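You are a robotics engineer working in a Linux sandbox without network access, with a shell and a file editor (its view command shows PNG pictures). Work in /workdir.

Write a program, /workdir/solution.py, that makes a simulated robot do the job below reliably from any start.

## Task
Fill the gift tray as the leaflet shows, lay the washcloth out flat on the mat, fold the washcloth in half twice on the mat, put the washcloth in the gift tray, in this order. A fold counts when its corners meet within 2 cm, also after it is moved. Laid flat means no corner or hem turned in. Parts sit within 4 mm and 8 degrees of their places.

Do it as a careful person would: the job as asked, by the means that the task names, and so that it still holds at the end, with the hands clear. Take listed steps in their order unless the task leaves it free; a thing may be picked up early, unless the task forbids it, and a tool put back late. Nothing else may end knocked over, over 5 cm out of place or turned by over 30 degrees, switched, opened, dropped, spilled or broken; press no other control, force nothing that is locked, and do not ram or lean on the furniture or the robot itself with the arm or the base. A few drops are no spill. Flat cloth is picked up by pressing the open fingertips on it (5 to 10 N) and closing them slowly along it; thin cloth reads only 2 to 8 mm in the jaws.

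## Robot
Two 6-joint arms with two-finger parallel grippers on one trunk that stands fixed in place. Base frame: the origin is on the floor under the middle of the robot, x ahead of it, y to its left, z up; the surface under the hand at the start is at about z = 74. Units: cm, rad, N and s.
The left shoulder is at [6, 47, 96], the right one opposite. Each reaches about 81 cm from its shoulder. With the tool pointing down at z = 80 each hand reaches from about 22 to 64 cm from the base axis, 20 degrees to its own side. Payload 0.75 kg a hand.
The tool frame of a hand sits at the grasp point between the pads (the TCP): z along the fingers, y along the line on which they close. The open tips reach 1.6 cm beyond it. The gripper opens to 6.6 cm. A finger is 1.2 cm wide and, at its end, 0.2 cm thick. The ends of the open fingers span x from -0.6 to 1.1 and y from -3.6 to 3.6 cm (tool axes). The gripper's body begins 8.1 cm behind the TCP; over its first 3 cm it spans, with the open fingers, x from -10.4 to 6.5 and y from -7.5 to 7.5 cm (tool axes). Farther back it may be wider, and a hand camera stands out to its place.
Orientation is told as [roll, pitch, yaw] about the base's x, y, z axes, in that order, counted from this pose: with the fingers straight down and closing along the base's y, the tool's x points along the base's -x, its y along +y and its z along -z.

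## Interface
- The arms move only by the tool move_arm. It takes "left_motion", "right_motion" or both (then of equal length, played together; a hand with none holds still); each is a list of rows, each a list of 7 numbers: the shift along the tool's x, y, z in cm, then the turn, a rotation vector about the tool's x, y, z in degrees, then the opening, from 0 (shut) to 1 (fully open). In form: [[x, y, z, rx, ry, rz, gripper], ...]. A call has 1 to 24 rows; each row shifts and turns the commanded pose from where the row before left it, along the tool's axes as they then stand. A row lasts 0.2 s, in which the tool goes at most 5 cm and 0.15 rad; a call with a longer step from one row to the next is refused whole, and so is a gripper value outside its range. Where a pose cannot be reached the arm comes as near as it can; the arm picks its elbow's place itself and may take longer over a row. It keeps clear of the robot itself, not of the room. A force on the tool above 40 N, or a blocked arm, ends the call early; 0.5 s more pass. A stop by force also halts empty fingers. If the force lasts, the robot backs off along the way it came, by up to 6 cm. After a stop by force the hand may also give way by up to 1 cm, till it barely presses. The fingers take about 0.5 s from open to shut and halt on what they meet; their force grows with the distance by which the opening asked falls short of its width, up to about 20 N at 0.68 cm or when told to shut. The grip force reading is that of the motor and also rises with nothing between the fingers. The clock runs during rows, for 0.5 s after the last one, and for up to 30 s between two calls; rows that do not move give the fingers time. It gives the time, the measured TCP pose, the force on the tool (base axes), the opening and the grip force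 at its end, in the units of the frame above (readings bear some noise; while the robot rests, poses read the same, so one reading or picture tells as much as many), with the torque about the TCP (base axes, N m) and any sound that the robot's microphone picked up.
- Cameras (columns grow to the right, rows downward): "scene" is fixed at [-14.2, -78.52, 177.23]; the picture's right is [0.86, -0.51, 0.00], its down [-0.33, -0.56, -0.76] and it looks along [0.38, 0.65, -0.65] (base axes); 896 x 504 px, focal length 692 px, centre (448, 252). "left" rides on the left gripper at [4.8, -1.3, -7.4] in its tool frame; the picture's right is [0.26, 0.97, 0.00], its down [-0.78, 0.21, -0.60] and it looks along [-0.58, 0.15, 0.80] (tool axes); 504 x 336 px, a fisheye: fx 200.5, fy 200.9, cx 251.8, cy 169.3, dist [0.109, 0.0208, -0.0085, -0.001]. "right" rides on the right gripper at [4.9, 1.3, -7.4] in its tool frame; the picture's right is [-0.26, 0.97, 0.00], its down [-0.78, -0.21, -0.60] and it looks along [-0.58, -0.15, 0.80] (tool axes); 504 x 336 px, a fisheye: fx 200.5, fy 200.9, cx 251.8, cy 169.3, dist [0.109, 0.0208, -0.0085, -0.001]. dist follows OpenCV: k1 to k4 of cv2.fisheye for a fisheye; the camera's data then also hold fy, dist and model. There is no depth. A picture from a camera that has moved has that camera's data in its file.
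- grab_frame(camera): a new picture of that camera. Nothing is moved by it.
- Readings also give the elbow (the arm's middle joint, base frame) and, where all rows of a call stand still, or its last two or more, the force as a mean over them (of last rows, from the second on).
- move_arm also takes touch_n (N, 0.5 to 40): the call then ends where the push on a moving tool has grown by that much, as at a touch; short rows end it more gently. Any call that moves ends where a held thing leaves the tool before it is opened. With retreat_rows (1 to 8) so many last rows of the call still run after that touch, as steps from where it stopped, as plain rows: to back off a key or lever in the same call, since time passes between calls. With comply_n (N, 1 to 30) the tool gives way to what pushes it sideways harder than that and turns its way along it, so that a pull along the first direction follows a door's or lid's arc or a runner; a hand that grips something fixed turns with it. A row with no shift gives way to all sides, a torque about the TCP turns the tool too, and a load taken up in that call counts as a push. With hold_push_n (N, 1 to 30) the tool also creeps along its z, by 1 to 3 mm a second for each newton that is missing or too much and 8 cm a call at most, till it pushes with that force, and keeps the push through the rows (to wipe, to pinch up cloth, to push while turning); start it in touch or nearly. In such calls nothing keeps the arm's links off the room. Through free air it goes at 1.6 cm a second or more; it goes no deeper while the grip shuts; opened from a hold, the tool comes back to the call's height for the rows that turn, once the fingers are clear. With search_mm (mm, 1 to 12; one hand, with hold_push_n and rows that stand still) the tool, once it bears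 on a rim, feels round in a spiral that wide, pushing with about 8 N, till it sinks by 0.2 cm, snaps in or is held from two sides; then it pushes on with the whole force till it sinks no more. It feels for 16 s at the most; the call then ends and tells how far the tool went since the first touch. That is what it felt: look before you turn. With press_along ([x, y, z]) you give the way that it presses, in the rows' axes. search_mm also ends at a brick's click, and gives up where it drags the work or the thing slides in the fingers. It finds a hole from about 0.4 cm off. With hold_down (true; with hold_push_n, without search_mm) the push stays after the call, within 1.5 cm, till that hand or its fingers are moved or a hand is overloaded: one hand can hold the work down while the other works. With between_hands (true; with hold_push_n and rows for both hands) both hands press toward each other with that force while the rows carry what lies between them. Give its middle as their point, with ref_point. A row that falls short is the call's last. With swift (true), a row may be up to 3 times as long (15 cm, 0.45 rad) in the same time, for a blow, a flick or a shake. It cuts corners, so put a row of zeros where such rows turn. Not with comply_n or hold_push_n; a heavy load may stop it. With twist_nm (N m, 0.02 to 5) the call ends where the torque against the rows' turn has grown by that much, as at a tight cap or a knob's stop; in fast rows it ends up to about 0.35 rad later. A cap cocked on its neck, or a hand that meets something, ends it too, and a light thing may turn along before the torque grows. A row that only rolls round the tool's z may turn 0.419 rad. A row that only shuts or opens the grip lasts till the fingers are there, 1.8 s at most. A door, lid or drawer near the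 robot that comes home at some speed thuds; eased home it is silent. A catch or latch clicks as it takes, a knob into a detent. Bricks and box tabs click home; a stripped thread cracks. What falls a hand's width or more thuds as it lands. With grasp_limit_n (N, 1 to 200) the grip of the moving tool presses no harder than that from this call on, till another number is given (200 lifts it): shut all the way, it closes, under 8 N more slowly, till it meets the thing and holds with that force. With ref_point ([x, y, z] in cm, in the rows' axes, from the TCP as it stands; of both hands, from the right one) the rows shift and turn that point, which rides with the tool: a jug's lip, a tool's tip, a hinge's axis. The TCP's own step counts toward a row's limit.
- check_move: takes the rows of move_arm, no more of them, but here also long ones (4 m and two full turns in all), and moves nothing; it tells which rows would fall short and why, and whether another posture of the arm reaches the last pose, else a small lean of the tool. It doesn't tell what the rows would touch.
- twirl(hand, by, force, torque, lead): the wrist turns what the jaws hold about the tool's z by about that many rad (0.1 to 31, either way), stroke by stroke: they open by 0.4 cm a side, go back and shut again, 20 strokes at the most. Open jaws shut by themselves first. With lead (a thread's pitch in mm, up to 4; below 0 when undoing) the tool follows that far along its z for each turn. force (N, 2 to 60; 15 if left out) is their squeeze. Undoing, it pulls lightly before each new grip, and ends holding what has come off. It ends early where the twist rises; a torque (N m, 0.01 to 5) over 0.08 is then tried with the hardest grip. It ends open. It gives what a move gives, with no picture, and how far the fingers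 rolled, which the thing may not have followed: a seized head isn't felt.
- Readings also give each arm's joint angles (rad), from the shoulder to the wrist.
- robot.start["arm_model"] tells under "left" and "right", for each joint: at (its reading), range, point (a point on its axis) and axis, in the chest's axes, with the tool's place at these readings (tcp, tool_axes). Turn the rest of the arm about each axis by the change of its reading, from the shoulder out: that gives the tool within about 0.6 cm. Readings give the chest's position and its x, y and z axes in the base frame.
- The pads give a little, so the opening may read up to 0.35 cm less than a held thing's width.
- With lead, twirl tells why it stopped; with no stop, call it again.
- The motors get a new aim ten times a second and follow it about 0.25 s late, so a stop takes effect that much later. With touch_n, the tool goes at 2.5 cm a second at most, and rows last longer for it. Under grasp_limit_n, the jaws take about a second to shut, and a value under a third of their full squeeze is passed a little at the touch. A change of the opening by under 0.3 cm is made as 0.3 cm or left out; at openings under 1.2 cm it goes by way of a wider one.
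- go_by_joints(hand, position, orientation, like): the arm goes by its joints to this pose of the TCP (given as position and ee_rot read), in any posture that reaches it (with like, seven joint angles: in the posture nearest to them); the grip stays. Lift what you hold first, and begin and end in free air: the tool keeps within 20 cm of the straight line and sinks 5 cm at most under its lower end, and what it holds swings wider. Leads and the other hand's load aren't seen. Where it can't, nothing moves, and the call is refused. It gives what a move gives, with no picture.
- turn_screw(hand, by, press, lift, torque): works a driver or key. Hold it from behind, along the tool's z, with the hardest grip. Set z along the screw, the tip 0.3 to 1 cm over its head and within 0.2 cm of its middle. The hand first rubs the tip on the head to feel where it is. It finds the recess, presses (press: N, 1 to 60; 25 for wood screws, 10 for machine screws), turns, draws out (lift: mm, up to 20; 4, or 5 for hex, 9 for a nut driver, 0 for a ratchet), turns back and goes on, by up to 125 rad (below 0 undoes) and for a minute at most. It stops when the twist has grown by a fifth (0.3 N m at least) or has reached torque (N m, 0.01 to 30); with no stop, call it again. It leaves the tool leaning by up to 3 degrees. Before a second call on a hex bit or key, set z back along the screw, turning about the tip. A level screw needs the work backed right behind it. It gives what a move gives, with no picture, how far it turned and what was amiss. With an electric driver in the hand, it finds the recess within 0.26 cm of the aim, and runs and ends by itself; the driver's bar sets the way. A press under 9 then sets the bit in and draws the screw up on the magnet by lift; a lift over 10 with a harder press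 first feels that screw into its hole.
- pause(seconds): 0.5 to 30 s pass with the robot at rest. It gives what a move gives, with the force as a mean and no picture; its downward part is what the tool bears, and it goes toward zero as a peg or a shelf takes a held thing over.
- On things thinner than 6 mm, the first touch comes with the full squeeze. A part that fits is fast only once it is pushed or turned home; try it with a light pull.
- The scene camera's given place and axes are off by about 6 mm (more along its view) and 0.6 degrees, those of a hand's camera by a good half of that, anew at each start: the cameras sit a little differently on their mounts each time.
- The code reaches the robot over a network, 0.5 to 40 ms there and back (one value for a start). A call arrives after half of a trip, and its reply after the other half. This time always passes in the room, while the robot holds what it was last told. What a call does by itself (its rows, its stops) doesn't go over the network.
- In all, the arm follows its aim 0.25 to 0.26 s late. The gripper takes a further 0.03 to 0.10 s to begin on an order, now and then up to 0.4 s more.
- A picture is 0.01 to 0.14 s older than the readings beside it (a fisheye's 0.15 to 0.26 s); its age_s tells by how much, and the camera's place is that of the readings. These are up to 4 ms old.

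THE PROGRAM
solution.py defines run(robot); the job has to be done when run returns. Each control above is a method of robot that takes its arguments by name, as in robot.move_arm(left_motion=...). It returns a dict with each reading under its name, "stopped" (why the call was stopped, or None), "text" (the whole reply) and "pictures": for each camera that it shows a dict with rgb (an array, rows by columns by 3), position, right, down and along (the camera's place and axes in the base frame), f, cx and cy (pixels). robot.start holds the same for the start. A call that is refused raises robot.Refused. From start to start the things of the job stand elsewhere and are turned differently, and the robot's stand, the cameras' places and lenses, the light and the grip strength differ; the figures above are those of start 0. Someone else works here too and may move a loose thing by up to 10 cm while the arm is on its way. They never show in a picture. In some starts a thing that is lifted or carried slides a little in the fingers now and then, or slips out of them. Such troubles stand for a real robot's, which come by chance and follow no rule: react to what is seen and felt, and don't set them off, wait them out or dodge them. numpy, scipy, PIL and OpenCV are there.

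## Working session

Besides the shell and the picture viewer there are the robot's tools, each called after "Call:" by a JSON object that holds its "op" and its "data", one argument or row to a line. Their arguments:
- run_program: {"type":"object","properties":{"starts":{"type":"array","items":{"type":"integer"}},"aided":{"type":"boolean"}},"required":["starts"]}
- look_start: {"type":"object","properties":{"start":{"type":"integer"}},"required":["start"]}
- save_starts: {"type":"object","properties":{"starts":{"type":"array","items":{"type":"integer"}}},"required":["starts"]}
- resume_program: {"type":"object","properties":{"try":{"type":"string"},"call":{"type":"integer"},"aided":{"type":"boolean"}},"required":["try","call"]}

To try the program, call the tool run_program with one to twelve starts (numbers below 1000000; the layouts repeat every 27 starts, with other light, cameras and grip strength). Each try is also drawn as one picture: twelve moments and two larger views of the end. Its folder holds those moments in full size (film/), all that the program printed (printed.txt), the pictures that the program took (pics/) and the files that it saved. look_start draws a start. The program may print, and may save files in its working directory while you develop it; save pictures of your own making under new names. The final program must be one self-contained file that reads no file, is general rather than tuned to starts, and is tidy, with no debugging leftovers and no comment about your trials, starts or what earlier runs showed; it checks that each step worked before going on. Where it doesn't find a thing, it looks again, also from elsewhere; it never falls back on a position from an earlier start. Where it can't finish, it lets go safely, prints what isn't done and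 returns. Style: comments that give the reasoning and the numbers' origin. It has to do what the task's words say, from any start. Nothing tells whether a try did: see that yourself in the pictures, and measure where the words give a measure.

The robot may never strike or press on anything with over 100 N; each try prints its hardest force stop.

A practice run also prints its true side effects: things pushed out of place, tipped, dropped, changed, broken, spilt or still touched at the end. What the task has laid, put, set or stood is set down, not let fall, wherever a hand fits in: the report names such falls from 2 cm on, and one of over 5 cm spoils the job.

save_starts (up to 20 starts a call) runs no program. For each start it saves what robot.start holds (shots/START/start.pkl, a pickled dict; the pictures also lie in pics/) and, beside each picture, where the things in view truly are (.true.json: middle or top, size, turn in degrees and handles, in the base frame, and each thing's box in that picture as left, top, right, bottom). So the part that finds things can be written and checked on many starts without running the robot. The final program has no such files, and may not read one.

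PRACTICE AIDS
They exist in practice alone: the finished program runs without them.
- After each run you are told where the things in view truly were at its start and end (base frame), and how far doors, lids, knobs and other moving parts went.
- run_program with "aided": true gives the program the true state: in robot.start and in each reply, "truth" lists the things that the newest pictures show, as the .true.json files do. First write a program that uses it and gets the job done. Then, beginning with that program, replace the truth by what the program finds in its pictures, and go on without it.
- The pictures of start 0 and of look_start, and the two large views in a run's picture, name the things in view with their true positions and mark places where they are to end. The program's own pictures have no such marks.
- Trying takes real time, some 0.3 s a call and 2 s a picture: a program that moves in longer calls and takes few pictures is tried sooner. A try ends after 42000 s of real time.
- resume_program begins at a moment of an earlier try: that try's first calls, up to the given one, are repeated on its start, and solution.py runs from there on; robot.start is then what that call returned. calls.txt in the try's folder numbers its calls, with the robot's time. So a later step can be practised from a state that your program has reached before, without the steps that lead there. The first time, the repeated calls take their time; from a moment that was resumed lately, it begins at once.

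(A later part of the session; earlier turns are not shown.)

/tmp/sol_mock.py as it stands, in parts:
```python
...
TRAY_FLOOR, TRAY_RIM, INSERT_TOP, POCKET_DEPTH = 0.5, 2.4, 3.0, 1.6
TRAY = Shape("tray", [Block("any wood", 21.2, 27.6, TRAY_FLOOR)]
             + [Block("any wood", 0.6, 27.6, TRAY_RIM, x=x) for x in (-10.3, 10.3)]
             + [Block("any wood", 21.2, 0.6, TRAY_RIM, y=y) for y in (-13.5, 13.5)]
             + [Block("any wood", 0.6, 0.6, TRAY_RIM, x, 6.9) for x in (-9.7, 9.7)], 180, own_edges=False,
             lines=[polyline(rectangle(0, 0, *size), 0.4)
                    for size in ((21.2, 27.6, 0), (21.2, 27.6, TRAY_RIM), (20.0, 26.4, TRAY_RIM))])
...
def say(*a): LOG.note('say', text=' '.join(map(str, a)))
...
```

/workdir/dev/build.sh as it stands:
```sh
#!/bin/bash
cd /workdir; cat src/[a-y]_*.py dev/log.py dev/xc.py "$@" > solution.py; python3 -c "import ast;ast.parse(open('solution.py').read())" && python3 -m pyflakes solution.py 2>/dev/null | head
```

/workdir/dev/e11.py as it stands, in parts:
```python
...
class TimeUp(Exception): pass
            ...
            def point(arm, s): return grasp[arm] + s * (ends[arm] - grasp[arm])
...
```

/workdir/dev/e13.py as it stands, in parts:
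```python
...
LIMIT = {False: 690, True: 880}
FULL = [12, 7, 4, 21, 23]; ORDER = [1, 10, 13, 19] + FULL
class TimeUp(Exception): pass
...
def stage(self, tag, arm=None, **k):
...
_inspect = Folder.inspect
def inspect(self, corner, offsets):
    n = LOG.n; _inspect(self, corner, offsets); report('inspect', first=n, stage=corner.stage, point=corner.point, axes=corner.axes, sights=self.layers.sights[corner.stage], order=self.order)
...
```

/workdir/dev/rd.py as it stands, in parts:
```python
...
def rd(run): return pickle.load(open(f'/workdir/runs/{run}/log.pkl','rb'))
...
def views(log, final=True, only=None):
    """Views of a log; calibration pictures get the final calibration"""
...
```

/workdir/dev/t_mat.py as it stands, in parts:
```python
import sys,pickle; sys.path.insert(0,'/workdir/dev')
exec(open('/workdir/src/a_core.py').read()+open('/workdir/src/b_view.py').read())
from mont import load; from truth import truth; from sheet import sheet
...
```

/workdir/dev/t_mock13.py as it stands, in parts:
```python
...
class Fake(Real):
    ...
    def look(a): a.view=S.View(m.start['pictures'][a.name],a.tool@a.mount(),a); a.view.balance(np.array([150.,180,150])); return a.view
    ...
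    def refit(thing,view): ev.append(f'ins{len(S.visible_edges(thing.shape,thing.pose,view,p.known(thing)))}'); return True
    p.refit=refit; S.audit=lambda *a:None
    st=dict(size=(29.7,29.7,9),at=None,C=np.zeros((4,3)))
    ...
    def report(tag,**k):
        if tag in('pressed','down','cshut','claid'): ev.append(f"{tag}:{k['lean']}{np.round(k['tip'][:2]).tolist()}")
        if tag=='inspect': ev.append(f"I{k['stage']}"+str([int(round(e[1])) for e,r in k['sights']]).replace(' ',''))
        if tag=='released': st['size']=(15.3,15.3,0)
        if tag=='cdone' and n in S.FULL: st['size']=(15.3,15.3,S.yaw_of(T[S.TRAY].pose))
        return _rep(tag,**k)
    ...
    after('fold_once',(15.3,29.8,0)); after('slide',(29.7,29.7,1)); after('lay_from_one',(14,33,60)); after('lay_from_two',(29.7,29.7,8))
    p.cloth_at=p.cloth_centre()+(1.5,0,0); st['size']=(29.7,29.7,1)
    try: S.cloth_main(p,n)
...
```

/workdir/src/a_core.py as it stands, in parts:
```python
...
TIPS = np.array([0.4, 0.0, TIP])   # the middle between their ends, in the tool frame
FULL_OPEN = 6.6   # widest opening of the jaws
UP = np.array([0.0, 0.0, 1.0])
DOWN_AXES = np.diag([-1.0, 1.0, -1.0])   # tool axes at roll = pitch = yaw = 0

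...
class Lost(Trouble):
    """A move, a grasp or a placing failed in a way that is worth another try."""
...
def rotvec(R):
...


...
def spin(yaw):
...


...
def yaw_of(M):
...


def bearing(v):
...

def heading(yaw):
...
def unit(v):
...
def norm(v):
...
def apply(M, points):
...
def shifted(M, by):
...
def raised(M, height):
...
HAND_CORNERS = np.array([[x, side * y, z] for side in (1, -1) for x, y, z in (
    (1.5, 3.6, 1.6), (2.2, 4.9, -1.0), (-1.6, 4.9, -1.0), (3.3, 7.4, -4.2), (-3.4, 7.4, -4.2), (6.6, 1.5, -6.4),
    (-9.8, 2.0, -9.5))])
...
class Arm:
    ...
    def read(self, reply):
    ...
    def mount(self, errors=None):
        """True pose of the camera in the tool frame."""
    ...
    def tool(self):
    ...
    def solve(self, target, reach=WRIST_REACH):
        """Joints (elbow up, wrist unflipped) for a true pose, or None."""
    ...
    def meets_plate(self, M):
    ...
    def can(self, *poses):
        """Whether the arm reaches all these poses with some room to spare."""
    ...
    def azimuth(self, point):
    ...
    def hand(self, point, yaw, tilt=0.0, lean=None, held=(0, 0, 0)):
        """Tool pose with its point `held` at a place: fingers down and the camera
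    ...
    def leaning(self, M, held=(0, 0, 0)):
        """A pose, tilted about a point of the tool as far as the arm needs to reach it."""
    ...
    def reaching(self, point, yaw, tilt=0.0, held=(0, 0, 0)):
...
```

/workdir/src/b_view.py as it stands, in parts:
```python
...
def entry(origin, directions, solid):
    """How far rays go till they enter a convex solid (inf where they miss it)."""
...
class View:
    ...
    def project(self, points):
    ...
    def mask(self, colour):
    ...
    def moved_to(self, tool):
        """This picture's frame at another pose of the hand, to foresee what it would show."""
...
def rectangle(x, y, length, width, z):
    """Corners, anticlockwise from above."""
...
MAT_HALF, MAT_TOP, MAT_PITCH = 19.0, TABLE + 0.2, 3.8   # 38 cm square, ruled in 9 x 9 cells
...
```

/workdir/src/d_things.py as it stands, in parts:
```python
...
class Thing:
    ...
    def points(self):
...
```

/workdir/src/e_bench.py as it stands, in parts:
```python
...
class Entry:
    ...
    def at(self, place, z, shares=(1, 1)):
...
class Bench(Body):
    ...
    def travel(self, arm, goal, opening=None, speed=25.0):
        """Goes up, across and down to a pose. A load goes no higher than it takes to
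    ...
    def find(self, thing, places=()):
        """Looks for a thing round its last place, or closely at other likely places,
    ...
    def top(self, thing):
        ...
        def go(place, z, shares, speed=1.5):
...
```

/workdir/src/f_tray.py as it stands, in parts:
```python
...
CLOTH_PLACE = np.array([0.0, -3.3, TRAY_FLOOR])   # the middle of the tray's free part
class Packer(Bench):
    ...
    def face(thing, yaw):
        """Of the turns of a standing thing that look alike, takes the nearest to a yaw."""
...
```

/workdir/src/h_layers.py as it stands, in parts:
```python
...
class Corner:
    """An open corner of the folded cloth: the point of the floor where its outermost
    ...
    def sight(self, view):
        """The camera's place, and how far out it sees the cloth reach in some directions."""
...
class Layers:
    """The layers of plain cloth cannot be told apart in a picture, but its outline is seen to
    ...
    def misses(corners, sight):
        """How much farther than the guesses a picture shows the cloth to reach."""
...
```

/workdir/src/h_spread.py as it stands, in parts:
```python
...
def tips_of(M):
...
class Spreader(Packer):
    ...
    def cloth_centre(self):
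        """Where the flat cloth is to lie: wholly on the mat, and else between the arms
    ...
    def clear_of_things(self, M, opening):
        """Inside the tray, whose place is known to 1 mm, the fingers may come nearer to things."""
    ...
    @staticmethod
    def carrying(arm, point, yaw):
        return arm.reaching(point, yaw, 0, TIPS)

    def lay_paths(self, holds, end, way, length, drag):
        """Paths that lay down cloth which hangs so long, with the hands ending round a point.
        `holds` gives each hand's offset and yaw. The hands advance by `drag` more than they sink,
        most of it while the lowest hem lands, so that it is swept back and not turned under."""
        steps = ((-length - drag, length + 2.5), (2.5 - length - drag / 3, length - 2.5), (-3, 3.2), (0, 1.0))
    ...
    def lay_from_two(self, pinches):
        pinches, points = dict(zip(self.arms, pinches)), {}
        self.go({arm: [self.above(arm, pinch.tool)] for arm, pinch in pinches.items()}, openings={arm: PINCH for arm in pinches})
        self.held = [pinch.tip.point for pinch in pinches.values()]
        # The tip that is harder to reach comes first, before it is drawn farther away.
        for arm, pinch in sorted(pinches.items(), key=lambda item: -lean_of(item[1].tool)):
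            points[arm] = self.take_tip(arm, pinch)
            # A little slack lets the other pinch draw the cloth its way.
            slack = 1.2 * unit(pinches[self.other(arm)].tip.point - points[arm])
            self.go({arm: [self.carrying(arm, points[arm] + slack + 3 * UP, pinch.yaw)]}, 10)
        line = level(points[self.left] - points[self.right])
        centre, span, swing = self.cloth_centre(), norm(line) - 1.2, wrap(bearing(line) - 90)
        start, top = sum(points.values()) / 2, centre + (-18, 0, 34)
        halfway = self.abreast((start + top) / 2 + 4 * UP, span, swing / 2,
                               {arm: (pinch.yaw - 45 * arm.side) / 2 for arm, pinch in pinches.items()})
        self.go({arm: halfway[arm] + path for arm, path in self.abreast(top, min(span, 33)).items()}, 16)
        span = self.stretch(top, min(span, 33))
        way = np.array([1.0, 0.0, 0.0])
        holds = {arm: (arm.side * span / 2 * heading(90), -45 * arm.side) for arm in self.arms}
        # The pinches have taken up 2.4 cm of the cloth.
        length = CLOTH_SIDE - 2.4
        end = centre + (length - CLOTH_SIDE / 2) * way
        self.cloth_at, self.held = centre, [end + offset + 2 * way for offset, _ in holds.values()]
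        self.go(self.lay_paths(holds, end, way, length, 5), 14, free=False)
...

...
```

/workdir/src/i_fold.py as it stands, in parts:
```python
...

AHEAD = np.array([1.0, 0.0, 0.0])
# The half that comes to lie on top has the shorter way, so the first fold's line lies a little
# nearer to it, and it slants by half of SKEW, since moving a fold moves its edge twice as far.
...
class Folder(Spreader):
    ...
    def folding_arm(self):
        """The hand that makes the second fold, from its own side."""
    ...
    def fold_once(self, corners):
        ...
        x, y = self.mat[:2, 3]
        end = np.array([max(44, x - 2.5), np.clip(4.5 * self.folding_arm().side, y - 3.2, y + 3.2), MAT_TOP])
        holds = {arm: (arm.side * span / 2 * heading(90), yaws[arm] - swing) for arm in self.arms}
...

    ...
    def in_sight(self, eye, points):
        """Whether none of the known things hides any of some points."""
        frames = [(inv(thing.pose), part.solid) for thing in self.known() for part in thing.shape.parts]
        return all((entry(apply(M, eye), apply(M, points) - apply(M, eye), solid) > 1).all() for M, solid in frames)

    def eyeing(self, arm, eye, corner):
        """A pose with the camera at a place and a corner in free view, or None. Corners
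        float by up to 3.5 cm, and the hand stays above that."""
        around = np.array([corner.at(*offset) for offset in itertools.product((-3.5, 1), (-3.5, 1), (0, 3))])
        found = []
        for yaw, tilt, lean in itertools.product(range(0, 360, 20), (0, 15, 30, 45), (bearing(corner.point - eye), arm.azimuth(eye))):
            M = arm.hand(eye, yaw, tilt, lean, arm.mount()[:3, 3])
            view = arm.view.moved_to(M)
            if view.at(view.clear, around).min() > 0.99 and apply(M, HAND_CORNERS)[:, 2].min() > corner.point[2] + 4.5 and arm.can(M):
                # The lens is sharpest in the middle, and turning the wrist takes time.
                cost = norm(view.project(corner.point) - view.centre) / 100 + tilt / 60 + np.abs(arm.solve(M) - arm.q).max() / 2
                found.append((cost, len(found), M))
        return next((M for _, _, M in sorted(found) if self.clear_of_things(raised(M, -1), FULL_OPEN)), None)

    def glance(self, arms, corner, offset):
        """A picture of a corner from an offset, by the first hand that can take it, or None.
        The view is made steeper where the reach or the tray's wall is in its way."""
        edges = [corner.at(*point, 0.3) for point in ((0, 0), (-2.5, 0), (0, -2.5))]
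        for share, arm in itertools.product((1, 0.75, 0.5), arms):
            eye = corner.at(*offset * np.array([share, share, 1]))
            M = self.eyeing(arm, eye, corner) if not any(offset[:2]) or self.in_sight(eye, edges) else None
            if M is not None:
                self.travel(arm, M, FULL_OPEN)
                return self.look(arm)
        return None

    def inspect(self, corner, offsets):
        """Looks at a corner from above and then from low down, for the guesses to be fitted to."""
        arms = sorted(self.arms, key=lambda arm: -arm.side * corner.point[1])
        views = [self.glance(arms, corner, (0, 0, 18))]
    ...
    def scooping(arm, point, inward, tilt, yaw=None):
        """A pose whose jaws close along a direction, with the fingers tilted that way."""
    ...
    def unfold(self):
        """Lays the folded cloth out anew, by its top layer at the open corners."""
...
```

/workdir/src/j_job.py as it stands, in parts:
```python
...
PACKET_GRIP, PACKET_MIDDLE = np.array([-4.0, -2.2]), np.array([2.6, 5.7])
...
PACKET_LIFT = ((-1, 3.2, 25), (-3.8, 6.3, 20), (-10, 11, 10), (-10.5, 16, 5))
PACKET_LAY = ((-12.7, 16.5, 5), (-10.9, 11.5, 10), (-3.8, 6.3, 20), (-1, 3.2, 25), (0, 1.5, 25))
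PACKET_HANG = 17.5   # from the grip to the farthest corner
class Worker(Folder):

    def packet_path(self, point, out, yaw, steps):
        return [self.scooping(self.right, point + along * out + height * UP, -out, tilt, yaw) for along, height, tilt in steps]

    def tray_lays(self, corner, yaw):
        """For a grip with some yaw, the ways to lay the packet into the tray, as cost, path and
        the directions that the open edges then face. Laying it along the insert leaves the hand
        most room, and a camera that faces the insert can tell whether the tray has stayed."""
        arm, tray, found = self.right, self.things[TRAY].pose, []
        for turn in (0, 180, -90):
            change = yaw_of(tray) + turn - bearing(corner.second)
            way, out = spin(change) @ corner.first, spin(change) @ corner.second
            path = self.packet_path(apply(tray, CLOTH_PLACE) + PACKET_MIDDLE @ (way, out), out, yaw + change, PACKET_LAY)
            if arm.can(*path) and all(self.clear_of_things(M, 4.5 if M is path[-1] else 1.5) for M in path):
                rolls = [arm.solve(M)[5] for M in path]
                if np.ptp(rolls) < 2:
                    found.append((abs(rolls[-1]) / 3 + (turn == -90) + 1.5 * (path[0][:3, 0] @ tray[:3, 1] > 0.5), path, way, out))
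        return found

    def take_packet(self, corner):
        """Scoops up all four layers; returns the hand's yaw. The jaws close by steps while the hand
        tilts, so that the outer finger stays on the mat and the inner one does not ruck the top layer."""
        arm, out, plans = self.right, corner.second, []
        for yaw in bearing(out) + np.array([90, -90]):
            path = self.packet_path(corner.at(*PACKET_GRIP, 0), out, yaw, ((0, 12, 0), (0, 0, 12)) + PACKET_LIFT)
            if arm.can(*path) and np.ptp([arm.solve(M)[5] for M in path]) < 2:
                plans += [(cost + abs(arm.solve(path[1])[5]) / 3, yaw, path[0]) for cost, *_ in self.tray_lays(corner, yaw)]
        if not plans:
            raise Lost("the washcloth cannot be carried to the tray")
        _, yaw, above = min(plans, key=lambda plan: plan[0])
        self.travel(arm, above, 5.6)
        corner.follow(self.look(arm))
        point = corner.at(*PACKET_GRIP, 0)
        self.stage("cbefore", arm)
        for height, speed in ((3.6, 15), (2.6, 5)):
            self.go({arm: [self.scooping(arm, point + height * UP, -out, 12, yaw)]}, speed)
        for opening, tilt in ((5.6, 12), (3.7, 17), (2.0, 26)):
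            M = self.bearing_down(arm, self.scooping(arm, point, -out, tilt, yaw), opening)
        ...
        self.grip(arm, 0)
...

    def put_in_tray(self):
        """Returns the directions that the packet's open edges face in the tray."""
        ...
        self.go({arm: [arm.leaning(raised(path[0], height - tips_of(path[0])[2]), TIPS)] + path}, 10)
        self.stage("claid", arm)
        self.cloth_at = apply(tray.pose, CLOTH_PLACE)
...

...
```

```bash
cd /workdir && python3 - <<'EOF'
p='src/i_fold.py'; s=open(p).read()
old=s[s.index('    def eyeing('):s.index('    def inspect(')]
new='''    def eyeing(self, arm, eye, corner):
        """A pose with the camera at a place and a corner in free view, or None. Corners
        float by up to 3.5 cm, and the hand stays above that."""
        around = np.array([corner.at(*offset) for offset in itertools.product((-3.5, 1), (-3.5, 1), (0, 3))])
        lens, found = arm.mount()[:3, 3], []
        leans = itertools.product((15, 30, 45), (bearing(corner.point - eye), arm.azimuth(eye)))
        for (tilt, lean), yaw in itertools.product([(0, 0), *leans], range(0, 360, 20)):
            M = arm.hand(eye, yaw, tilt, lean, lens)
            if apply(M, HAND_CORNERS)[:, 2].min() > corner.point[2] + 4.5:
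                view = arm.view.moved_to(M)
                if view.at(view.clear, around).min() > 0.99:
                    # The lens is sharpest in the middle, and turning the wrist takes time.
                    turn = norm(rotvec(M[:3, :3].T @ arm.tool[:3, :3]))
                    found.append((norm(view.project(corner.point) - view.centre) / 100 + tilt / 60 + turn / 2, len(found), M))
        return next((M for _, _, M in sorted(found) if arm.can(M) and self.clear_of_things(raised(M, -1), FULL_OPEN)), None)

    def glance(self, arms, corner, offset):
        """A picture of a corner from an offset, by the first hand that can take it, or None.
        The eye comes nearer, and then looks more steeply, where the reach or the tray is in its way."""
        edges = [corner.at(*point, 0.3) for point in ((0, 0), (-2.5, 0), (0, -2.5))]
        for slant, arm, scale in itertools.product((1, 0.75, 0.5), arms, (1, 0.7)):
            eye = corner.at(*scale * np.array([slant, slant, 1]) * offset)
            M = self.eyeing(arm, eye, corner) if not any(offset[:2]) or self.in_sight(eye, edges) else None
            if M is not None:
                self.travel(arm, M, FULL_OPEN)
                return self.look(arm)
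        return None

'''
s=s.replace(old,new); open(p,'w').write(s)
p='src/j_job.py'; s=open(p).read()
old=s[s.index('    def tray_lays('):s.index('    def take_packet(')]
new='''    def tray_lays(self, corner, yaw):
        """For a grip with some yaw, the ways to lay the packet into the tray, as cost, path and
        the directions that the open edges then face. The open corner is best seen if it points
        away from the insert and toward the arm, and a camera that faces the insert on the way
        down can tell whether the tray has stayed."""
        arm, tray, found = self.right, self.things[TRAY].pose, []
        centre = apply(tray, CLOTH_PLACE)
        for turn in (0, 180, -90):
            change = yaw_of(tray) + turn - bearing(corner.second)
            way, out = spin(change) @ corner.first, spin(change) @ corner.second
            path = self.packet_path(centre + PACKET_MIDDLE @ (way, out), out, yaw + change, PACKET_LAY)
            if arm.can(*path) and all(self.clear_of_things(M, 4.5 if M is path[-1] else 1.5) for M in path):
                rolls = [arm.solve(M)[5] for M in path]
                cost = (abs(rolls[-1]) / 4 + (way + out) @ (tray[:3, 1] + heading(arm.azimuth(centre)))
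                        + (path[0][:3, 0] @ tray[:3, 1] > 0.5))
                found += [(cost, path, way, out)] * bool(np.ptp(rolls) < 2)
        return found

'''
s=s.replace(old,new); open(p,'w').write(s)
p='dev/t_mock13.py'; s=open(p).read()
s=s.replace("int(round(e[1])) for e,r","int(round(e[1]*14/e[2])) for e,r")
s=s.replace("    p.cloth_at=p.cloth_centre()+(1.5,0,0)","    if len(S.FULL)>9:\n        def unfold(): raise S.TimeUp()\n        p.unfold=unfold\n    p.cloth_at=p.cloth_centre()+(1.5,0,0)")
s=s.replace("if tag=='inspect':","if tag=='inspect' and not(len(S.FULL)>9 and k['stage']<2 and len(k['sights'])==3):")
open(p,'w').write(s)
EOF
dev/build.sh dev/e13.py; (timeout 560 python3 dev/t_mock13.py all 0 1 2 3 4 5 6 7 8 9 10 11 12 13 > /tmp/m1.txt 2>&1 &); timeout 560 python3 dev/t_mock13.py all 14 15 16 17 18 19 20 21 22 23 24 25 26 > /tmp/m2.txt 2>&1; sleep 15; cat /tmp/m1.txt /tmp/m2.txt | cut -c1-330
```

```text
0 mat 39,9 slide once pressed:11[36, 19] down:10[35, -6] I2[0,-11,-20,8,9] cshut:26[32, -5] ins151 claid:25[28, -27] PLATEr[ 27. -26.  80.] I3[0,-11,-20] t 186 cpu 6 []
1 mat 44,-6 once pressed:11[36, -18] down:12[35, 7] I2[0,-11,-20,8,9] t 138 cpu 4 ['LOST the right hand cannot reach [32.  6. 75.]']
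2 mat 39,-1 slide once pressed:11[36, -18] down:12[35, 8] I2[0,-11,-20,8,9] t 150 cpu 5 ['LOST the right hand cannot reach [32.  6. 75.]']
3 mat 39,-1 slide once pressed:11[36, -18] down:12[35, 8] I2[0,-11,-20,8,9] cshut:26[32, 7] ins138 claid:25[38, -30] I3[0,-11,-20,8,17] t 156 cpu 5 []
4 mat 49,9 once pressed:11[38, 19] down:14[38, -6] I2[0,-11,-20,8,13] cshut:26[35, -5] ins149 claid:25[41, -26] I3[0,-11,-20,8,17] t 175 cpu 5 []
5 mat 39,-1 slide once pressed:11[36, -18] down:12[35, 8] I2[0,-11,-20,8,9] cshut:26[32, 7] ins139 claid:25[54, -42] I3[0,-11,-20,8,9] t 169 cpu 5 []
6 mat 39,-1 slide once pressed:11[36, -18] down:12[35, 8] I2[0,-11,-20,8,9] cshut:26[32, 7] ins141 claid:25[45, -51] I3[0,-11,-20,8,17] t 209 cpu 6 []
7 mat 39,-21 slide once pressed:11[36, -31] down:0[35, -6] I2[0,-11,-20,8,13] cshut:26[32, -7] ins138 claid:25[41, -67] I3[0,-11,-20,8,13] t 163 cpu 5 []
8 mat 39,-11 slide once pressed:11[36, -21] down:4[35, 4] I2[0,-11,-20,8,13] cshut:26[32, 3] ins144 claid:25[49, -61] I3[0,-11,-20,8,17] t 201 cpu 6 []
9 mat 39,-11 slide once pressed:11[36, -21] down:4[35, 4] I2[0,-11,-20,8,9] cshut:26[32, 3] ins0 claid:25[43, -45] I3[0,-11,-20,8,17] t 163 cpu 5 []
10 mat 39,-6 slide once pressed:11[36, -18] down:12[35, 7] I2[0,-11,-20,8,9] t 117 cpu 3 ['LOST the right hand cannot reach [32.  6. 75.]']
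11 mat 39,-11 slide once pressed:11[36, -21] down:4[35, 4] I2[0,-11,-20,8,9] cshut:26[32, 3] ins139 claid:25[46, -61] I3[0,-11,-20,8,17] t 164 cpu 5 []
12 mat 49,-11 once pressed:11[38, -21] down:8[38, 4] I2[0,-11,-20,8,13] t 140 cpu 4 ['LOST the right hand cannot reach [35.  3. 75.]']
13 mat 44,4 once pressed:11[36, 18] down:12[35, -7] I2[0,-11,-20,8,9] cshut:26[32, -7] ins61 claid:25[40, -41] I3[0,-11,-20,6] t 170 cpu 5 []
14 mat 39,-1 slide once pressed:11[36, -18] down:12[35, 8] I2[0,-11,-20,8,9] t 150 cpu 4 ['LOST the right hand cannot reach [32.  6. 75.]']
15 mat 39,-1 slide once pressed:11[36, -18] down:12[35, 8] I2[0,-11,-20,8,9] t 117 cpu 3 ['LOST the right hand cannot reach [32.  6. 75.]']
16 mat 44,-6 once pressed:11[36, -18] down:12[35, 7] I2[0,-11,-20,8,9] cshut:26[32, 7] ins138 claid:25[39, -39] I3[0,-11,-20,8,17] t 176 cpu 5 []
17 mat 39,-1 slide once pressed:11[36, -18] down:12[35, 8] I2[0,-11,-20,8,9] t 124 cpu 4 ['LOST the right hand cannot reach [32.  6. 75.]']
18 mat 39,-1 slide once pressed:11[36, -18] down:12[35, 8] I2[0,-11,-20,8,9] cshut:26[32, 7] ins0 claid:25[48, -40] I3[0,-11,-20,8,17] t 194 cpu 6 []
19 mat 39,-21 slide once pressed:11[36, -31] down:0[35, -6] I2[0,-11,-20,8,13] cshut:26[32, -7] ins139 claid:25[41, -47] I3[0,-11,-20,8,17] t 157 cpu 5 []
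20 mat 39,-1 slide once pressed:11[36, -18] down:14[35, 8] I2[0,-11,-20,8,9] cshut:26[32, 7] ins138 claid:23[55, -44] I3[0,-11,-20,6] t 199 cpu 6 []
21 mat 44,-6 once pressed:11[36, -18] down:12[35, 7] I2[0,-11,-20,8,9] cshut:26[32, 7] ins138 claid:25[44, -61] I3[0,-11,-20,8,17] t 154 cpu 4 []
22 mat 39,-11 slide once pressed:11[36, -21] down:4[35, 4] I2[0,-11,-20,8,9] cshut:26[32, 3] ins139 claid:25[49, -40] I3[0,-11,-20,8,9] t 192 cpu 6 []
23 mat 39,9 slide once pressed:11[36, 19] down:10[35, -6] I2[0,-11,-20,8,9] cshut:26[32, -5] ins151 claid:17[50, -22] I3[0,-11,-20,8,17] t 193 cpu 6 []
24 mat 49,9 once pressed:11[38, 19] down:14[38, -6] I2[0,-11,-20,8,13] cshut:26[35, -5] ins0 claid:25[50, -43] I3[0,-11,-20,8,17] t 171 cpu 5 []
25 mat 39,-11 slide once pressed:11[36, -21] down:4[35, 4] I2[0,-11,-20,8,13] cshut:26[32, 3] ins138 claid:25[39, -43] I3[0,-11,-20,8,13] t 163 cpu 4 []
26 mat 44,-6 once pressed:11[36, -18] down:12[35, 7] I2[0,-11,-20,8,9] cshut:26[32, 7] ins0 claid:25[49, -45] I3[0,-11,-20,8,17] t 178 cpu 5 []
```

```bash
cd /workdir && python3 - <<'EOF'
p='src/i_fold.py'; s=open(p).read()
s=s.replace('''        for slant, arm, scale in itertools.product((1, 0.75, 0.5), arms, (1, 0.7)):
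            eye = corner.at(*scale * np.array([slant, slant, 1]) * offset)
''','''        for slant, arm, scale in itertools.product(((1, 1), (1, 0.5), (0.5, 1), (0.5, 0.5)), arms, (1, 0.7)):
            eye = corner.at(*scale * np.r_[slant, 1] * offset)
''')
s=s.replace("np.clip(4.5 * self.folding_arm().side","np.clip(6.5 * self.folding_arm().side")
open(p,'w').write(s)
p='src/j_job.py'; s=open(p).read()
old=s[s.index('    def packet_path('):s.index('        if not plans:')]
new='''    def packet_path(self, point, out, yaw, steps):
        return [self.scooping(self.right, point + along * out + height * UP, -out, tilt, yaw) for along, height, tilt in steps]

    def roll_on(self, path):
        """The right wrist's widest roll on a path; None if it is out of reach or passes the roll's end."""
        rolls = [self.right.solve(M)[5] for M in path] if self.right.can(*path) else None
        return np.abs(rolls).max() if rolls and np.ptp(rolls) < 2 else None

    def tray_lays(self, corner, yaw):
        """For a grip with some yaw, the ways to lay the packet into the tray, as cost, path and
        the directions that the open edges then face. The open corner is best seen if it points
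        away from the insert and to where the hand can go, and a camera that faces the insert
        on the way down can tell whether the tray has stayed."""
        tray, found = self.things[TRAY].pose, []
        centre = apply(tray, CLOTH_PLACE)
        for turn in (0, 180, -90):
            change = yaw_of(tray) + turn - bearing(corner.second)
            way, out = spin(change) @ corner.first, spin(change) @ corner.second
            path = self.packet_path(centre + PACKET_MIDDLE @ (way, out), out, yaw + change, PACKET_LAY)
            roll = self.roll_on(path + [shifted(path[-1], 2 * out + UP)])
            if roll is not None and all(self.clear_of_things(M, 4.5 if M is path[-1] else 1.5) for M in path):
                eye = centre + 17 * (way + out)
                awkward = max(0.0, 22 - eye[0], norm((eye - self.right.shoulder)[:2]) - 52) / 5 + 2 * (way @ tray[:3, 1] > 0.5)
                found.append((roll / 4 + awkward + (path[0][:3, 0] @ tray[:3, 1] > 0.5), path, way, out))
        return found

    def take_packet(self, corner):
        """Scoops up all four layers; returns the hand's yaw. The jaws close by steps while the hand
        tilts, so that the outer finger stays on the mat and the inner one does not ruck the top layer."""
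        arm, out, plans = self.right, corner.second, []
        for yaw in bearing(out) + np.array([90, -90]):
            path = self.packet_path(corner.at(*PACKET_GRIP, 0), out, yaw, ((0, 12, 0), (0, -1, 12), (0, -1, 26)) + PACKET_LIFT)
            roll = self.roll_on(path)
            if roll is not None:
                plans += [(cost + roll / 4 + 5 * (roll > 2.85), yaw, path[0]) for cost, *_ in self.tray_lays(corner, yaw)]
'''
s=s.replace(old,new); open(p,'w').write(s)
EOF
cat > dev/mock_all.sh <<'EOF'
#!/bin/bash
cd /workdir; timeout 560 python3 dev/$1 all 0 1 2 3 4 5 6 7 8 9 10 11 12 13 > /tmp/m1.txt 2>&1 &
timeout 560 python3 dev/$1 all 14 15 16 17 18 19 20 21 22 23 24 25 26 > /tmp/m2.txt 2>&1; wait; cat /tmp/m1.txt /tmp/m2.txt
EOF
chmod +x dev/mock_all.sh; sed -i 's/str(\[int(round(e\[1\]\*14\/e\[2\])) for e,r in k\[.sights.\]\])/str([tuple(int(round(v*14\/e[2])) for v in e[:2]) for e,r in k["sights"] if e[:2].sum()>3])+str(len(k["sights"]))/' dev/t_mock13.py; dev/build.sh dev/e13.py; dev/mock_all.sh t_mock13.py | sed 's/slide//; s/once pressed:[^ ]* [^ ]* //' | cut -c1-230
```

```text
0 mat 39,9  down:8[35, -5] I2[(8, 8), (17, 9)]5 cshut:26[32, -5] ins59 claid:25[34, -20] I3[(8, 8), (17, 17)]5 t 188 cpu 5 []
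1 mat 44,-6 down:8[35, 5] I2[(8, 8), (17, 9)]5 cshut:26[32, 5] ins113 claid:25[41, -38] I3[(8, 8), (8, 17)]5 t 177 cpu 5 []
2 mat 39,-1  down:12[35, 8] I2[(8, 8), (17, 9)]5 cshut:26[32, 7] ins0 claid:25[49, -49] I3[(8, 8), (17, 8)]5 t 195 cpu 6 []
3 mat 39,-1  down:12[35, 8] I2[(8, 8), (17, 9)]5 cshut:26[32, 7] ins138 claid:25[38, -30] I3[(8, 8), (17, 17)]5 t 157 cpu 5 []
4 mat 49,9 down:12[38, -5] I2[(8, 8), (17, 9)]5 cshut:26[35, -5] ins149 claid:25[41, -26] I3[(8, 8), (17, 17)]5 t 176 cpu 6 []
5 mat 39,-1  down:12[35, 8] I2[(8, 8), (17, 9)]5 cshut:26[32, 7] ins0 claid:25[51, -33] I3[(8, 8)]4 t 162 cpu 5 []
6 mat 39,-1  down:12[35, 8] I2[(8, 8), (17, 9)]5 cshut:26[32, 7] ins141 claid:25[45, -51] I3[(8, 8), (17, 17)]5 t 209 cpu 7 []
7 mat 39,-21  down:0[35, -6] I2[(8, 8), (17, 9)]5 cshut:26[32, -7] ins138 claid:25[41, -67] I3[(8, 8), (17, 8)]5 t 170 cpu 6 []
8 mat 39,-11  down:4[35, 4] I2[(8, 8), (17, 9)]5 cshut:26[32, 3] ins144 claid:25[49, -61] I3[(8, 8), (17, 17)]5 t 201 cpu 7 []
9 mat 39,-11  down:4[35, 4] I2[(8, 8), (17, 9)]5 cshut:26[32, 3] ins0 claid:25[43, -45] I3[(8, 8), (17, 17)]5 t 163 cpu 5 []
10 mat 39,-6  down:8[35, 5] I2[(8, 8), (17, 9)]5 cshut:26[32, 5] ins0 claid:25[48, -54] I3[(8, 8), (17, 17)]5 t 163 cpu 5 []
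11 mat 39,-11  down:4[35, 4] I2[(8, 8), (17, 9)]5 cshut:26[32, 3] ins139 claid:25[46, -61] I3[(8, 8), (17, 17)]5 t 164 cpu 5 []
12 mat 49,-11 down:8[38, 4] I2[(8, 8), (17, 9)]5 cshut:26[35, 3] ins138 claid:25[41, -42] I3[(8, 8), (17, 17)]5 t 178 cpu 6 []
13 mat 44,4 down:8[35, -5] I2[(8, 8), (17, 9)]5 cshut:26[32, -5] ins50 claid:25[52, -40] I3[(4, 8)]4 t 179 cpu 6 []
14 mat 39,-1  down:12[35, 8] I2[(8, 8), (17, 9)]5 cshut:26[32, 7] ins0 claid:25[45, -47] I3[(8, 8), (17, 17)]5 t 195 cpu 5 []
15 mat 39,-1  down:12[35, 8] I2[(8, 8), (17, 9)]5 cshut:26[32, 7] ins0 claid:25[41, -49] I3[(8, 8), (17, 17)]5 t 164 cpu 4 []
16 mat 44,-6 down:8[35, 5] I2[(8, 8), (17, 9)]5 cshut:26[32, 5] ins138 claid:25[39, -39] I3[(8, 8), (17, 17)]5 t 176 cpu 6 []
17 mat 39,-1  down:12[35, 8] I2[(8, 8), (17, 9)]5 cshut:26[32, 7] ins0 claid:25[45, -51] I3[(8, 8), (17, 17)]5 t 170 cpu 6 []
18 mat 39,-1  down:12[35, 8] I2[(8, 8), (17, 9)]5 cshut:26[32, 7] ins0 claid:25[48, -40] I3[(8, 8), (17, 17)]5 t 195 cpu 6 []
19 mat 39,-21  down:0[35, -6] I2[(8, 8), (17, 9)]5 cshut:26[32, -7] ins139 claid:25[41, -47] I3[(8, 8), (17, 17)]5 t 163 cpu 5 []
20 mat 39,-1  down:14[35, 8] I2[(8, 8), (17, 9)]5 cshut:26[32, 7] ins0 claid:25[49, -37] I3[(8, 8), (8, 17)]5 t 197 cpu 7 []
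21 mat 44,-6 down:8[35, 5] I2[(8, 8), (17, 9)]5 cshut:26[32, 5] ins138 claid:25[44, -61] I3[(8, 8), (17, 17)]5 t 154 cpu 5 []
22 mat 39,-11  down:4[35, 4] I2[(8, 8), (17, 9)]5 cshut:26[32, 3] ins139 claid:25[49, -40] I3[(8, 8), (9, 9)]5 t 193 cpu 7 []
23 mat 39,9  down:8[35, -5] I2[(8, 8), (17, 9)]5 cshut:26[32, -5] ins49 claid:25[42, -24] I3[(8, 8), (9, 17)]5 t 185 cpu 6 []
24 mat 49,9 down:12[38, -5] I2[(8, 8), (17, 9)]5 cshut:26[35, -5] ins0 claid:25[50, -43] I3[(8, 8), (17, 17)]5 t 172 cpu 6 []
25 mat 39,-11  down:4[35, 4] I2[(8, 8), (17, 9)]5 cshut:26[32, 3] ins138 claid:25[39, -43] I3[(8, 8), (17, 9)]5 t 162 cpu 5 []
26 mat 44,-6 down:8[35, 5] I2[(8, 8), (17, 9)]5 cshut:26[32, 5] ins0 claid:25[49, -45] I3[(8, 8), (17, 17)]5 t 178 cpu 6 []
```

```bash
cd /workdir && python3 - <<'EOF'
p='src/i_fold.py'; s=open(p).read()
s=s.replace('''        """Whether none of the known things hides any of some points."""''','''        """For each of some points, whether none of the known things hides it."""''')
s=s.replace("return all((entry(apply(M, eye), apply(M, points) - apply(M, eye), solid) > 1).all() for M, solid in frames)","return np.all([entry(apply(M, eye), apply(M, points) - apply(M, eye), solid) > 1 for M, solid in frames], axis=0)")
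s=s.replace("or self.in_sight(eye, edges) else None","or self.in_sight(eye, edges).all() else None")
open(p,'w').write(s)
p='src/j_job.py'; s=open(p).read()
s=s.replace('''        away from the insert and to where the hand can go, and a camera that faces the insert
        on the way down can tell whether the tray has stayed."""''','''        away from the insert and to where the hand can go."""''')
s=s.replace("found.append((roll / 4 + awkward + (path[0][:3, 0] @ tray[:3, 1] > 0.5), path, way, out))","found.append((roll / 4 + awkward, path, way, out))")
old=s[s.index('    def put_in_tray('):s.index('        self.stage("claid", arm)')]
new='''    def tray_stayed(self, view):
        """Whether bare ground begins within 1.2 cm of each wall that shows past the hanging cloth."""
        ground, clear = view.mask("table") | view.mask("mat"), view.clear & ~view.mask("cloth")
        corners = apply(self.things[TRAY].pose, rectangle(0, 0, *TRAY.size[:2], TRAY_RIM))
        for start, end in zip(corners, np.roll(corners, -1, axis=0)):
            outer, inner = (np.linspace(start, end, 20)[2:-2] + side * np.cross(unit(end - start), UP) for side in (1.2, -1.2))
            shown = (np.minimum(view.at(clear, outer), view.at(clear, inner)) > 0.99) & self.in_sight(view.eye, outer)
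            right = view.at(ground, outer) - view.at(ground, inner) > 0.5
            say("wall", shown.sum(), right[shown].sum())
            if shown.sum() > 5 and right[shown].mean() < 0.3:
                return False
        return True

    def over_tray(self, corner, yaw):
        """Brings the hanging packet over the gifts to where it is to come down; returns that lay."""
        arm, lays = self.right, self.tray_lays(corner, yaw)
        if not lays:
            raise Lost("the tray is out of reach")
        _, path, way, out = min(lays, key=lambda lay: lay[0])
        height = self.top(self.things[TRAY]) + PACKET_HANG
        self.go({arm: [arm.leaning(raised(M, height - tips_of(M)[2]), TIPS) for M in (arm.tool, path[0])]}, 15)
        return path, way, out

    def put_in_tray(self):
        """Returns the directions that the packet's open edges face in the tray."""
        arm, (corner,), tray = self.right, self.open_corners, self.things[TRAY]
        yaw = self.take_packet(corner)
        path, way, out = self.over_tray(corner, yaw)
        if not self.tray_stayed(self.look(arm)):
            self.find(tray)
            path, way, out = self.over_tray(corner, yaw)
        self.go({arm: path}, 10)
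'''
s=s.replace(old,new); open(p,'w').write(s)
p='dev/t_mock13.py'; s=open(p).read()
s=s.replace("    p.refit=refit;","    ts=p.tray_stayed; p.tray_stayed=lambda v:(ts(v),True)[1];")
open(p,'w').write(s)
EOF
dev/build.sh dev/e13.py; dev/mock_all.sh t_mock13.py | sed 's/slide//; s/once pressed:[^ ]* [^ ]* //; s/down.*cshut[^ ]* [^ ]*//' | cut -c1-200;  timeout 300 python3 dev/t_mock13.py 1 13 19 7 | cut -c1-700
```

```text
0 mat 39,9   claid:25[34, -20] I3[(8, 8), (17, 17)]5 t 188 cpu 6 []
1 mat 44,-6  claid:25[41, -38] I3[(8, 8), (8, 17)]5 t 177 cpu 6 []
2 mat 39,-1   claid:25[49, -49] I3[(8, 8), (17, 8)]5 t 195 cpu 6 []
3 mat 39,-1   claid:25[38, -30] I3[(8, 8), (17, 17)]5 t 156 cpu 5 []
4 mat 49,9  claid:25[41, -26] I3[(8, 8), (17, 17)]5 t 176 cpu 6 []
5 mat 39,-1   claid:25[51, -33] I3[(8, 8)]4 t 162 cpu 6 []
6 mat 39,-1   claid:25[45, -51] I3[(8, 8), (17, 17)]5 t 209 cpu 7 []
7 mat 39,-21   claid:25[41, -67] I3[(8, 8), (17, 8)]5 t 170 cpu 5 []
8 mat 39,-11   claid:25[49, -61] I3[(8, 8), (17, 17)]5 t 201 cpu 7 []
9 mat 39,-11   claid:25[43, -45] I3[(8, 8), (17, 17)]5 t 163 cpu 5 []
10 mat 39,-6   claid:25[48, -54] I3[(8, 8), (17, 17)]5 t 162 cpu 5 []
11 mat 39,-11   claid:25[46, -61] I3[(8, 8), (17, 17)]5 t 164 cpu 6 []
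12 mat 49,-11  claid:25[41, -42] I3[(8, 8), (17, 17)]5 t 178 cpu 6 []
13 mat 44,4  claid:25[52, -40] I3[(4, 8)]4 t 178 cpu 6 []
14 mat 39,-1   claid:25[45, -47] I3[(8, 8), (17, 17)]5 t 195 cpu 6 []
15 mat 39,-1   claid:25[41, -49] I3[(8, 8), (17, 17)]5 t 164 cpu 5 []
16 mat 44,-6  claid:25[39, -39] I3[(8, 8), (17, 17)]5 t 176 cpu 6 []
17 mat 39,-1   claid:25[45, -51] I3[(8, 8), (17, 17)]5 t 170 cpu 5 []
18 mat 39,-1   claid:25[48, -40] I3[(8, 8), (17, 17)]5 t 195 cpu 6 []
19 mat 39,-21   claid:25[41, -47] I3[(8, 8), (17, 17)]5 t 163 cpu 5 []
20 mat 39,-1   claid:25[49, -37] I3[(8, 8), (8, 17)]5 t 197 cpu 7 []
21 mat 44,-6  claid:25[44, -61] I3[(8, 8), (17, 17)]5 t 153 cpu 5 []
22 mat 39,-11   claid:25[49, -40] I3[(8, 8), (9, 9)]5 t 192 cpu 7 []
23 mat 39,9   claid:25[42, -24] I3[(8, 8), (9, 17)]5 t 185 cpu 6 []
24 mat 49,9  claid:25[50, -43] I3[(8, 8), (17, 17)]5 t 172 cpu 6 []
25 mat 39,-11   claid:25[39, -43] I3[(8, 8), (17, 9)]5 t 162 cpu 5 []
26 mat 44,-6  claid:25[49, -45] I3[(8, 8), (17, 17)]5 t 178 cpu 6 []
1 mat 44,-6 once I1[(0, 14)]3 I0[(0, 14)]3 two slide once I1[(0, 14)]3 I0[(0, 14)]3 I1[(0, 14)]3 I0[(0, 14)]3 pressed:11[36, -20] down:8[36, 5] I2[(8, 8), (17, 9)]5 cshut:26[32, 5] claid:25[32, 5] I3[(8, 8), (17, 9)]5 one two t 452 cpu 19 []
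13 mat 44,4 once I1[(0, 14)]3 I0[(0, 14)]3 two slide once I1[(0, 14)]3 I0[(0, 14)]3 I1[(0, 14)]3 I0[(0, 14)]3 pressed:11[36, 20] down:8[36, -5] I2[(8, 8), (17, 9)]5 cshut:26[32, -5] claid:25[32, -5] I3[(8, 8), (17, 9)]5 one PLATEl[26.  2. 79.] two t 438 cpu 19 []
19 mat 39,-21 slide once I1[(0, 14)]3 I0[(0, 7)]3 two slide once I1[(0, 14)]3 I0[(0, 7)]3 I1[(0, 14)]3 I0[(0, 7)]3 pressed:11[36, -31] down:0[36, -6] I2[(8, 8), (17, 9)]5 cshut:26[32, -7] claid:25[32, -7] I3[(8, 8), (17, 9)]5 one PLATEl[24. -7. 79.] two t 447 cpu 21 ['no nudge pose', 'no nudge pose', 'no nudge pose', 'no nudge pose', 'no nudge pose', 'no nudge pose', 'no nudge pose', 'no nudge pose']
7 mat 39,-21 slide once I1[(0, 14)]3 I0[(0, 7)]3 pressed:11[36, -31] down:0[36, -6] I2[(8, 8), (17, 9)]5 cshut:26[32, -7] claid:25[41, -67] I3[(8, 8), (17, 8)]5 CLASHr[ 40. -66.  76.] one two slide t 239 cpu 12 []
```

```bash
cd /workdir && python3 - <<'EOF'
p='src/h_spread.py'; s=open(p).read()
s=s.replace('''    def carrying(arm, point, yaw):
        return arm.reaching(point, yaw, 0, TIPS)
''','''    def carrying(arm, point, yaw):
        """The most upright pose with the fingertips at a point, or as near as the plate allows."""
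        M = arm.reaching(point, yaw, 0, TIPS)
        while arm.meets_plate(shifted(M, -0.5 * AHEAD)):
            M = shifted(M, 0.5 * AHEAD)
        return M
''')
s=s.replace("        way = np.array([1.0, 0.0, 0.0])\n","        way = AHEAD\n")
open(p,'w').write(s)
p='src/i_fold.py'; s=open(p).read(); s=s.replace("AHEAD = np.array([1.0, 0.0, 0.0])\n",""); open(p,'w').write(s)
p='src/a_core.py'; s=open(p).read(); s=s.replace("UP = np.array([0.0, 0.0, 1.0])\n","AHEAD, UP = np.array([1.0, 0.0, 0.0]), np.array([0.0, 0.0, 1.0])\n"); open(p,'w').write(s)
EOF
sed -i 's/ORDER = \[1, 10, 13, 19\]/ORDER = [1, 10, 13, 26]/' dev/e13.py; dev/build.sh dev/e13.py; timeout 400 python3 dev/t_mock13.py 13 26 10 12 4 23| cut -c1-500
cat > dev/t_real13.py <<'EOF'
"""Corner.follow / sight on real close pictures of run 023"""
exec(open('/workdir/dev/rd.py').read())
def say(*a): pass
for run in sorted(glob.glob('/workdir/runs/023_start*'))[:5]:
    log=rd(run.split('/')[-1]); st=[k for n,k,r in log if n=='note' and k['tag']=='state']; d=None
    for k in st:
        if k['name']=='fold2': d,h=k['d'],k['h']
        if k['name'] in('closeup','cbefore') and d is not None:
            v=views(log,only=[k['n']])
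            if not v: continue
            C=k['C']; c=Corner(2,np.r_[((C@d).max()*d+(C@-h).max()*-h)[:2],MAT_TOP],d,-h); t=time.time(); s=c.sight(v[0])
            if s is None: print(run[-3:],k['name'],None); continue
            loc=((C-c.point)@c.axes)[None]; print(run[-3:],k['name'],s[0].round(),Layers.misses(loc,s)[0],'%.2fs'%(time.time()-t))
EOF
python3 dev/t_real13.py
```

```text
13 mat 44,4 once I1[(0, 14)]3 I0[(0, 14)]3 two slide once I1[(0, 14)]3 I0[(0, 14)]3 I1[(0, 14)]3 I0[(0, 14)]3 pressed:11[36, 20] down:8[36, -5] I2[(8, 8), (17, 9)]5 cshut:26[32, -5] claid:25[32, -5] I3[(8, 8), (17, 9)]5 one two t 436 cpu 18 []
26 mat 44,-6 once I1[(0, 14)]3 I0[(0, 14)]3 two slide once I1[(0, 14)]3 I0[(0, 14)]3 I1[(0, 14)]3 I0[(0, 14)]3 pressed:11[36, -20] down:8[36, 5] I2[(8, 8), (17, 9)]5 cshut:26[32, 5] claid:25[32, 5] I3[(8, 8), (17, 9)]5 one two t 446 cpu 16 []
10 mat 39,-6 slide once I1[(0, 14)]3 I0[(0, 14)]3 two slide once I1[(0, 14)]3 I0[(0, 14)]3 I1[(0, 14)]3 I0[(0, 14)]3 pressed:11[36, -20] down:8[36, 5] I2[(8, 8), (17, 9)]5 cshut:26[32, 5] claid:25[32, 5] I3[(8, 8), (17, 9)]5 one two t 457 cpu 17 []
12 mat 49,-11 once I1[(0, 14)]3 I0[(0, 14)]3 I1[(0, 14)]3 I0[(0, 14)]3 pressed:11[39, -21] down:8[38, 4] I2[(8, 8), (17, 9)]5 cshut:26[35, 3] claid:25[41, -42] I3[(8, 8), (17, 17)]5 one two slide t 290 cpu 14 []
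4 mat 49,9 once I1[(0, 14)]3 I0[(0, 14)]3 I1[(0, 14)]3 I0[(0, 14)]3 pressed:11[39, 20] down:12[38, -5] I2[(8, 8), (17, 9)]5 cshut:26[35, -5] claid:25[41, -26] I3[(8, 8), (17, 17)]5 one two slide t 283 cpu 15 []
23 mat 39,9 slide once I1[(0, 14)]3 I0[(0, 14)]3 I1[(0, 14)]3 I0[(0, 14)]3 pressed:11[36, 20] down:8[36, -5] I2[(8, 8), (17, 9)]5 cshut:26[32, -5] claid:25[42, -24] I3[(8, 8), (9, 17)]5 one two slide t 288 cpu 15 []
244 closeup [10.  2. 14.] [0.37 0.17 0.07 0.01] 0.02s
244 closeup [ 2. 10. 14.] [0.29 0.31 0.18 0.21] 0.02s
244 cbefore [-3. -4. 20.] [-0.07 -0.14 -0.13 -0.06] 0.02s
244 cbefore [-9. -0. 20.] [ 0.03 -0.03 -0.03  0.02] 0.02s
244 closeup [10.  2. 13.] [ 0.09  0.01 -0.04 -0.02] 0.02s
244 closeup [ 2. 10. 14.] [0.14 0.1  0.08 0.11] 0.02s
244 cbefore [-11.  -1.  20.] [ 0.17 -0.01  0.03  0.14] 0.02s
244 closeup [10.  2. 13.] [0.11 0.03 0.01 0.03] 0.02s
244 cbefore [ 1. -4. 21.] [-0.02 -0.08 -0.06  0.03] 0.02s
244 cbefore [ 0.  2. 20.] [0.37 0.25 0.2  0.01] 0.02s
244 closeup [ 9.  2. 13.] [ 0.24  0.15  0.04 -0.  ] 0.02s
244 closeup [ 1. 10. 14.] [0.24 0.2  0.19 0.19] 0.02s
244 cbefore [ 0. -1. 21.] [ 0.11  0.02 -0.04 -0.04] 0.02s
245 closeup [10.  2. 13.] [ 0.12 -0.03 -0.1  -0.07] 0.02s
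245 closeup [ 1. 10. 13.] [ 0.09 -0.01 -0.04  0.01] 0.02s
245 cbefore [-10.  -0.  21.] [ 0.21  0.05 -0.05 -0.05] 0.02s
245 cbefore [-12.  -1.  21.] [ 0.1  -0.03 -0.11 -0.07] 0.02s
245 closeup [ 9.  2. 13.] [ 0.02 -0.05 -0.04  0.02] 0.02s
245 closeup [10.  2. 14.] [ 0.05 -0.08 -0.14 -0.1 ] 0.02s
245 closeup [ 1. 11. 14.] [ 0.1  -0.01 -0.02  0.03] 0.02s
245 cbefore [ 1.  2. 20.] [ 0.05 -0.05 -0.08 -0.03] 0.02s
245 cbefore [ 1. -1. 21.] [ 0.02 -0.07 -0.09 -0.04] 0.02s
247 closeup [ 1. 10. 14.] [ 0.12  0.16  0.25 -0.9 ] 0.02s
247 closeup [ 9.  2. 14.] [ 0.45  0.18  0.19 -0.13] 0.02s
247 cbefore None
247 closeup [ 2. 10. 14.] [ 0.   -0.05 -0.03  0.21] 0.02s
247 closeup [10.  2. 14.] [ 0.17  0.04 -0.05 -0.01] 0.02s
247 cbefore [-0. -1. 21.] [-0.03 -0.15 -0.17 -0.14] 0.02s
247 cbefore None
247 closeup [ 0.  9. 14.] [ 0.03 -0.07 -0.07 -1.07] 0.02s
247 closeup [ 8.  1. 14.] [ 0.33 -0.01 -0.1  -0.91] 0.02s
253 closeup [10.  2. 14.] [ 0.11  0.02 -0.04 -0.02] 0.02s
253 closeup [ 2. 10. 14.] [0.01 0.02 0.07 0.15] 0.02s
253 cbefore [ 2. -4. 21.] [-0.13 -0.23 -0.21 -0.09] 0.02s
253 cbefore [-0.  2. 20.] [ 0.12  0.03 -0.    0.03] 0.02s
253 closeup [ 9.  2. 14.] [ 0.06 -0.   -0.    0.05] 0.02s
253 closeup [ 2. 10. 14.] [0.13 0.14 0.18 0.25] 0.02s
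253 closeup [10.  2. 14.] [ 0.33 -0.02 -0.07 -0.03] 0.02s
253 closeup None
253 cbefore None
253 cbefore [-6.  3. 20.] [-0.16 -0.12  0.01 -0.68] 0.02s
253 closeup [ 9.  2. 14.] [0.2  0.06 0.05 0.07] 0.02s
253 closeup [ 2. 10. 14.] [0.06 0.13 0.22 0.09] 0.02s
253 cbefore [ 0.  2. 20.] [-0.02 -0.07 -0.04  0.01] 0.02s
254 closeup [ 9.  2. 14.] [ 0.06 -0.05 -0.08 -0.05] 0.02s
254 closeup [ 1. 11. 13.] [0.18 0.09 0.05 0.07] 0.02s
254 closeup [10.  2. 14.] [-0.02 -0.08 -0.04  0.06] 0.02s
254 closeup [ 2. 10. 14.] [0.2  0.11 0.06 0.06] 0.02s
254 cbefore [-6.  3. 20.] [ 0.23 -0.11 -0.21 -0.18] 0.02s
254 cbefore [-10.  -7.  18.] [ 0.11 -0.05 -0.13 -0.08] 0.02s
254 closeup [10.  2. 13.] [ 0.01 -0.07 -0.07  0.06] 0.02s
254 closeup [ 2. 10. 14.] [-0.12 -0.15 -0.16 -0.14] 0.02s
254 cbefore [-10.   0.  20.] [0.18 0.03 0.   0.02] 0.02s
```

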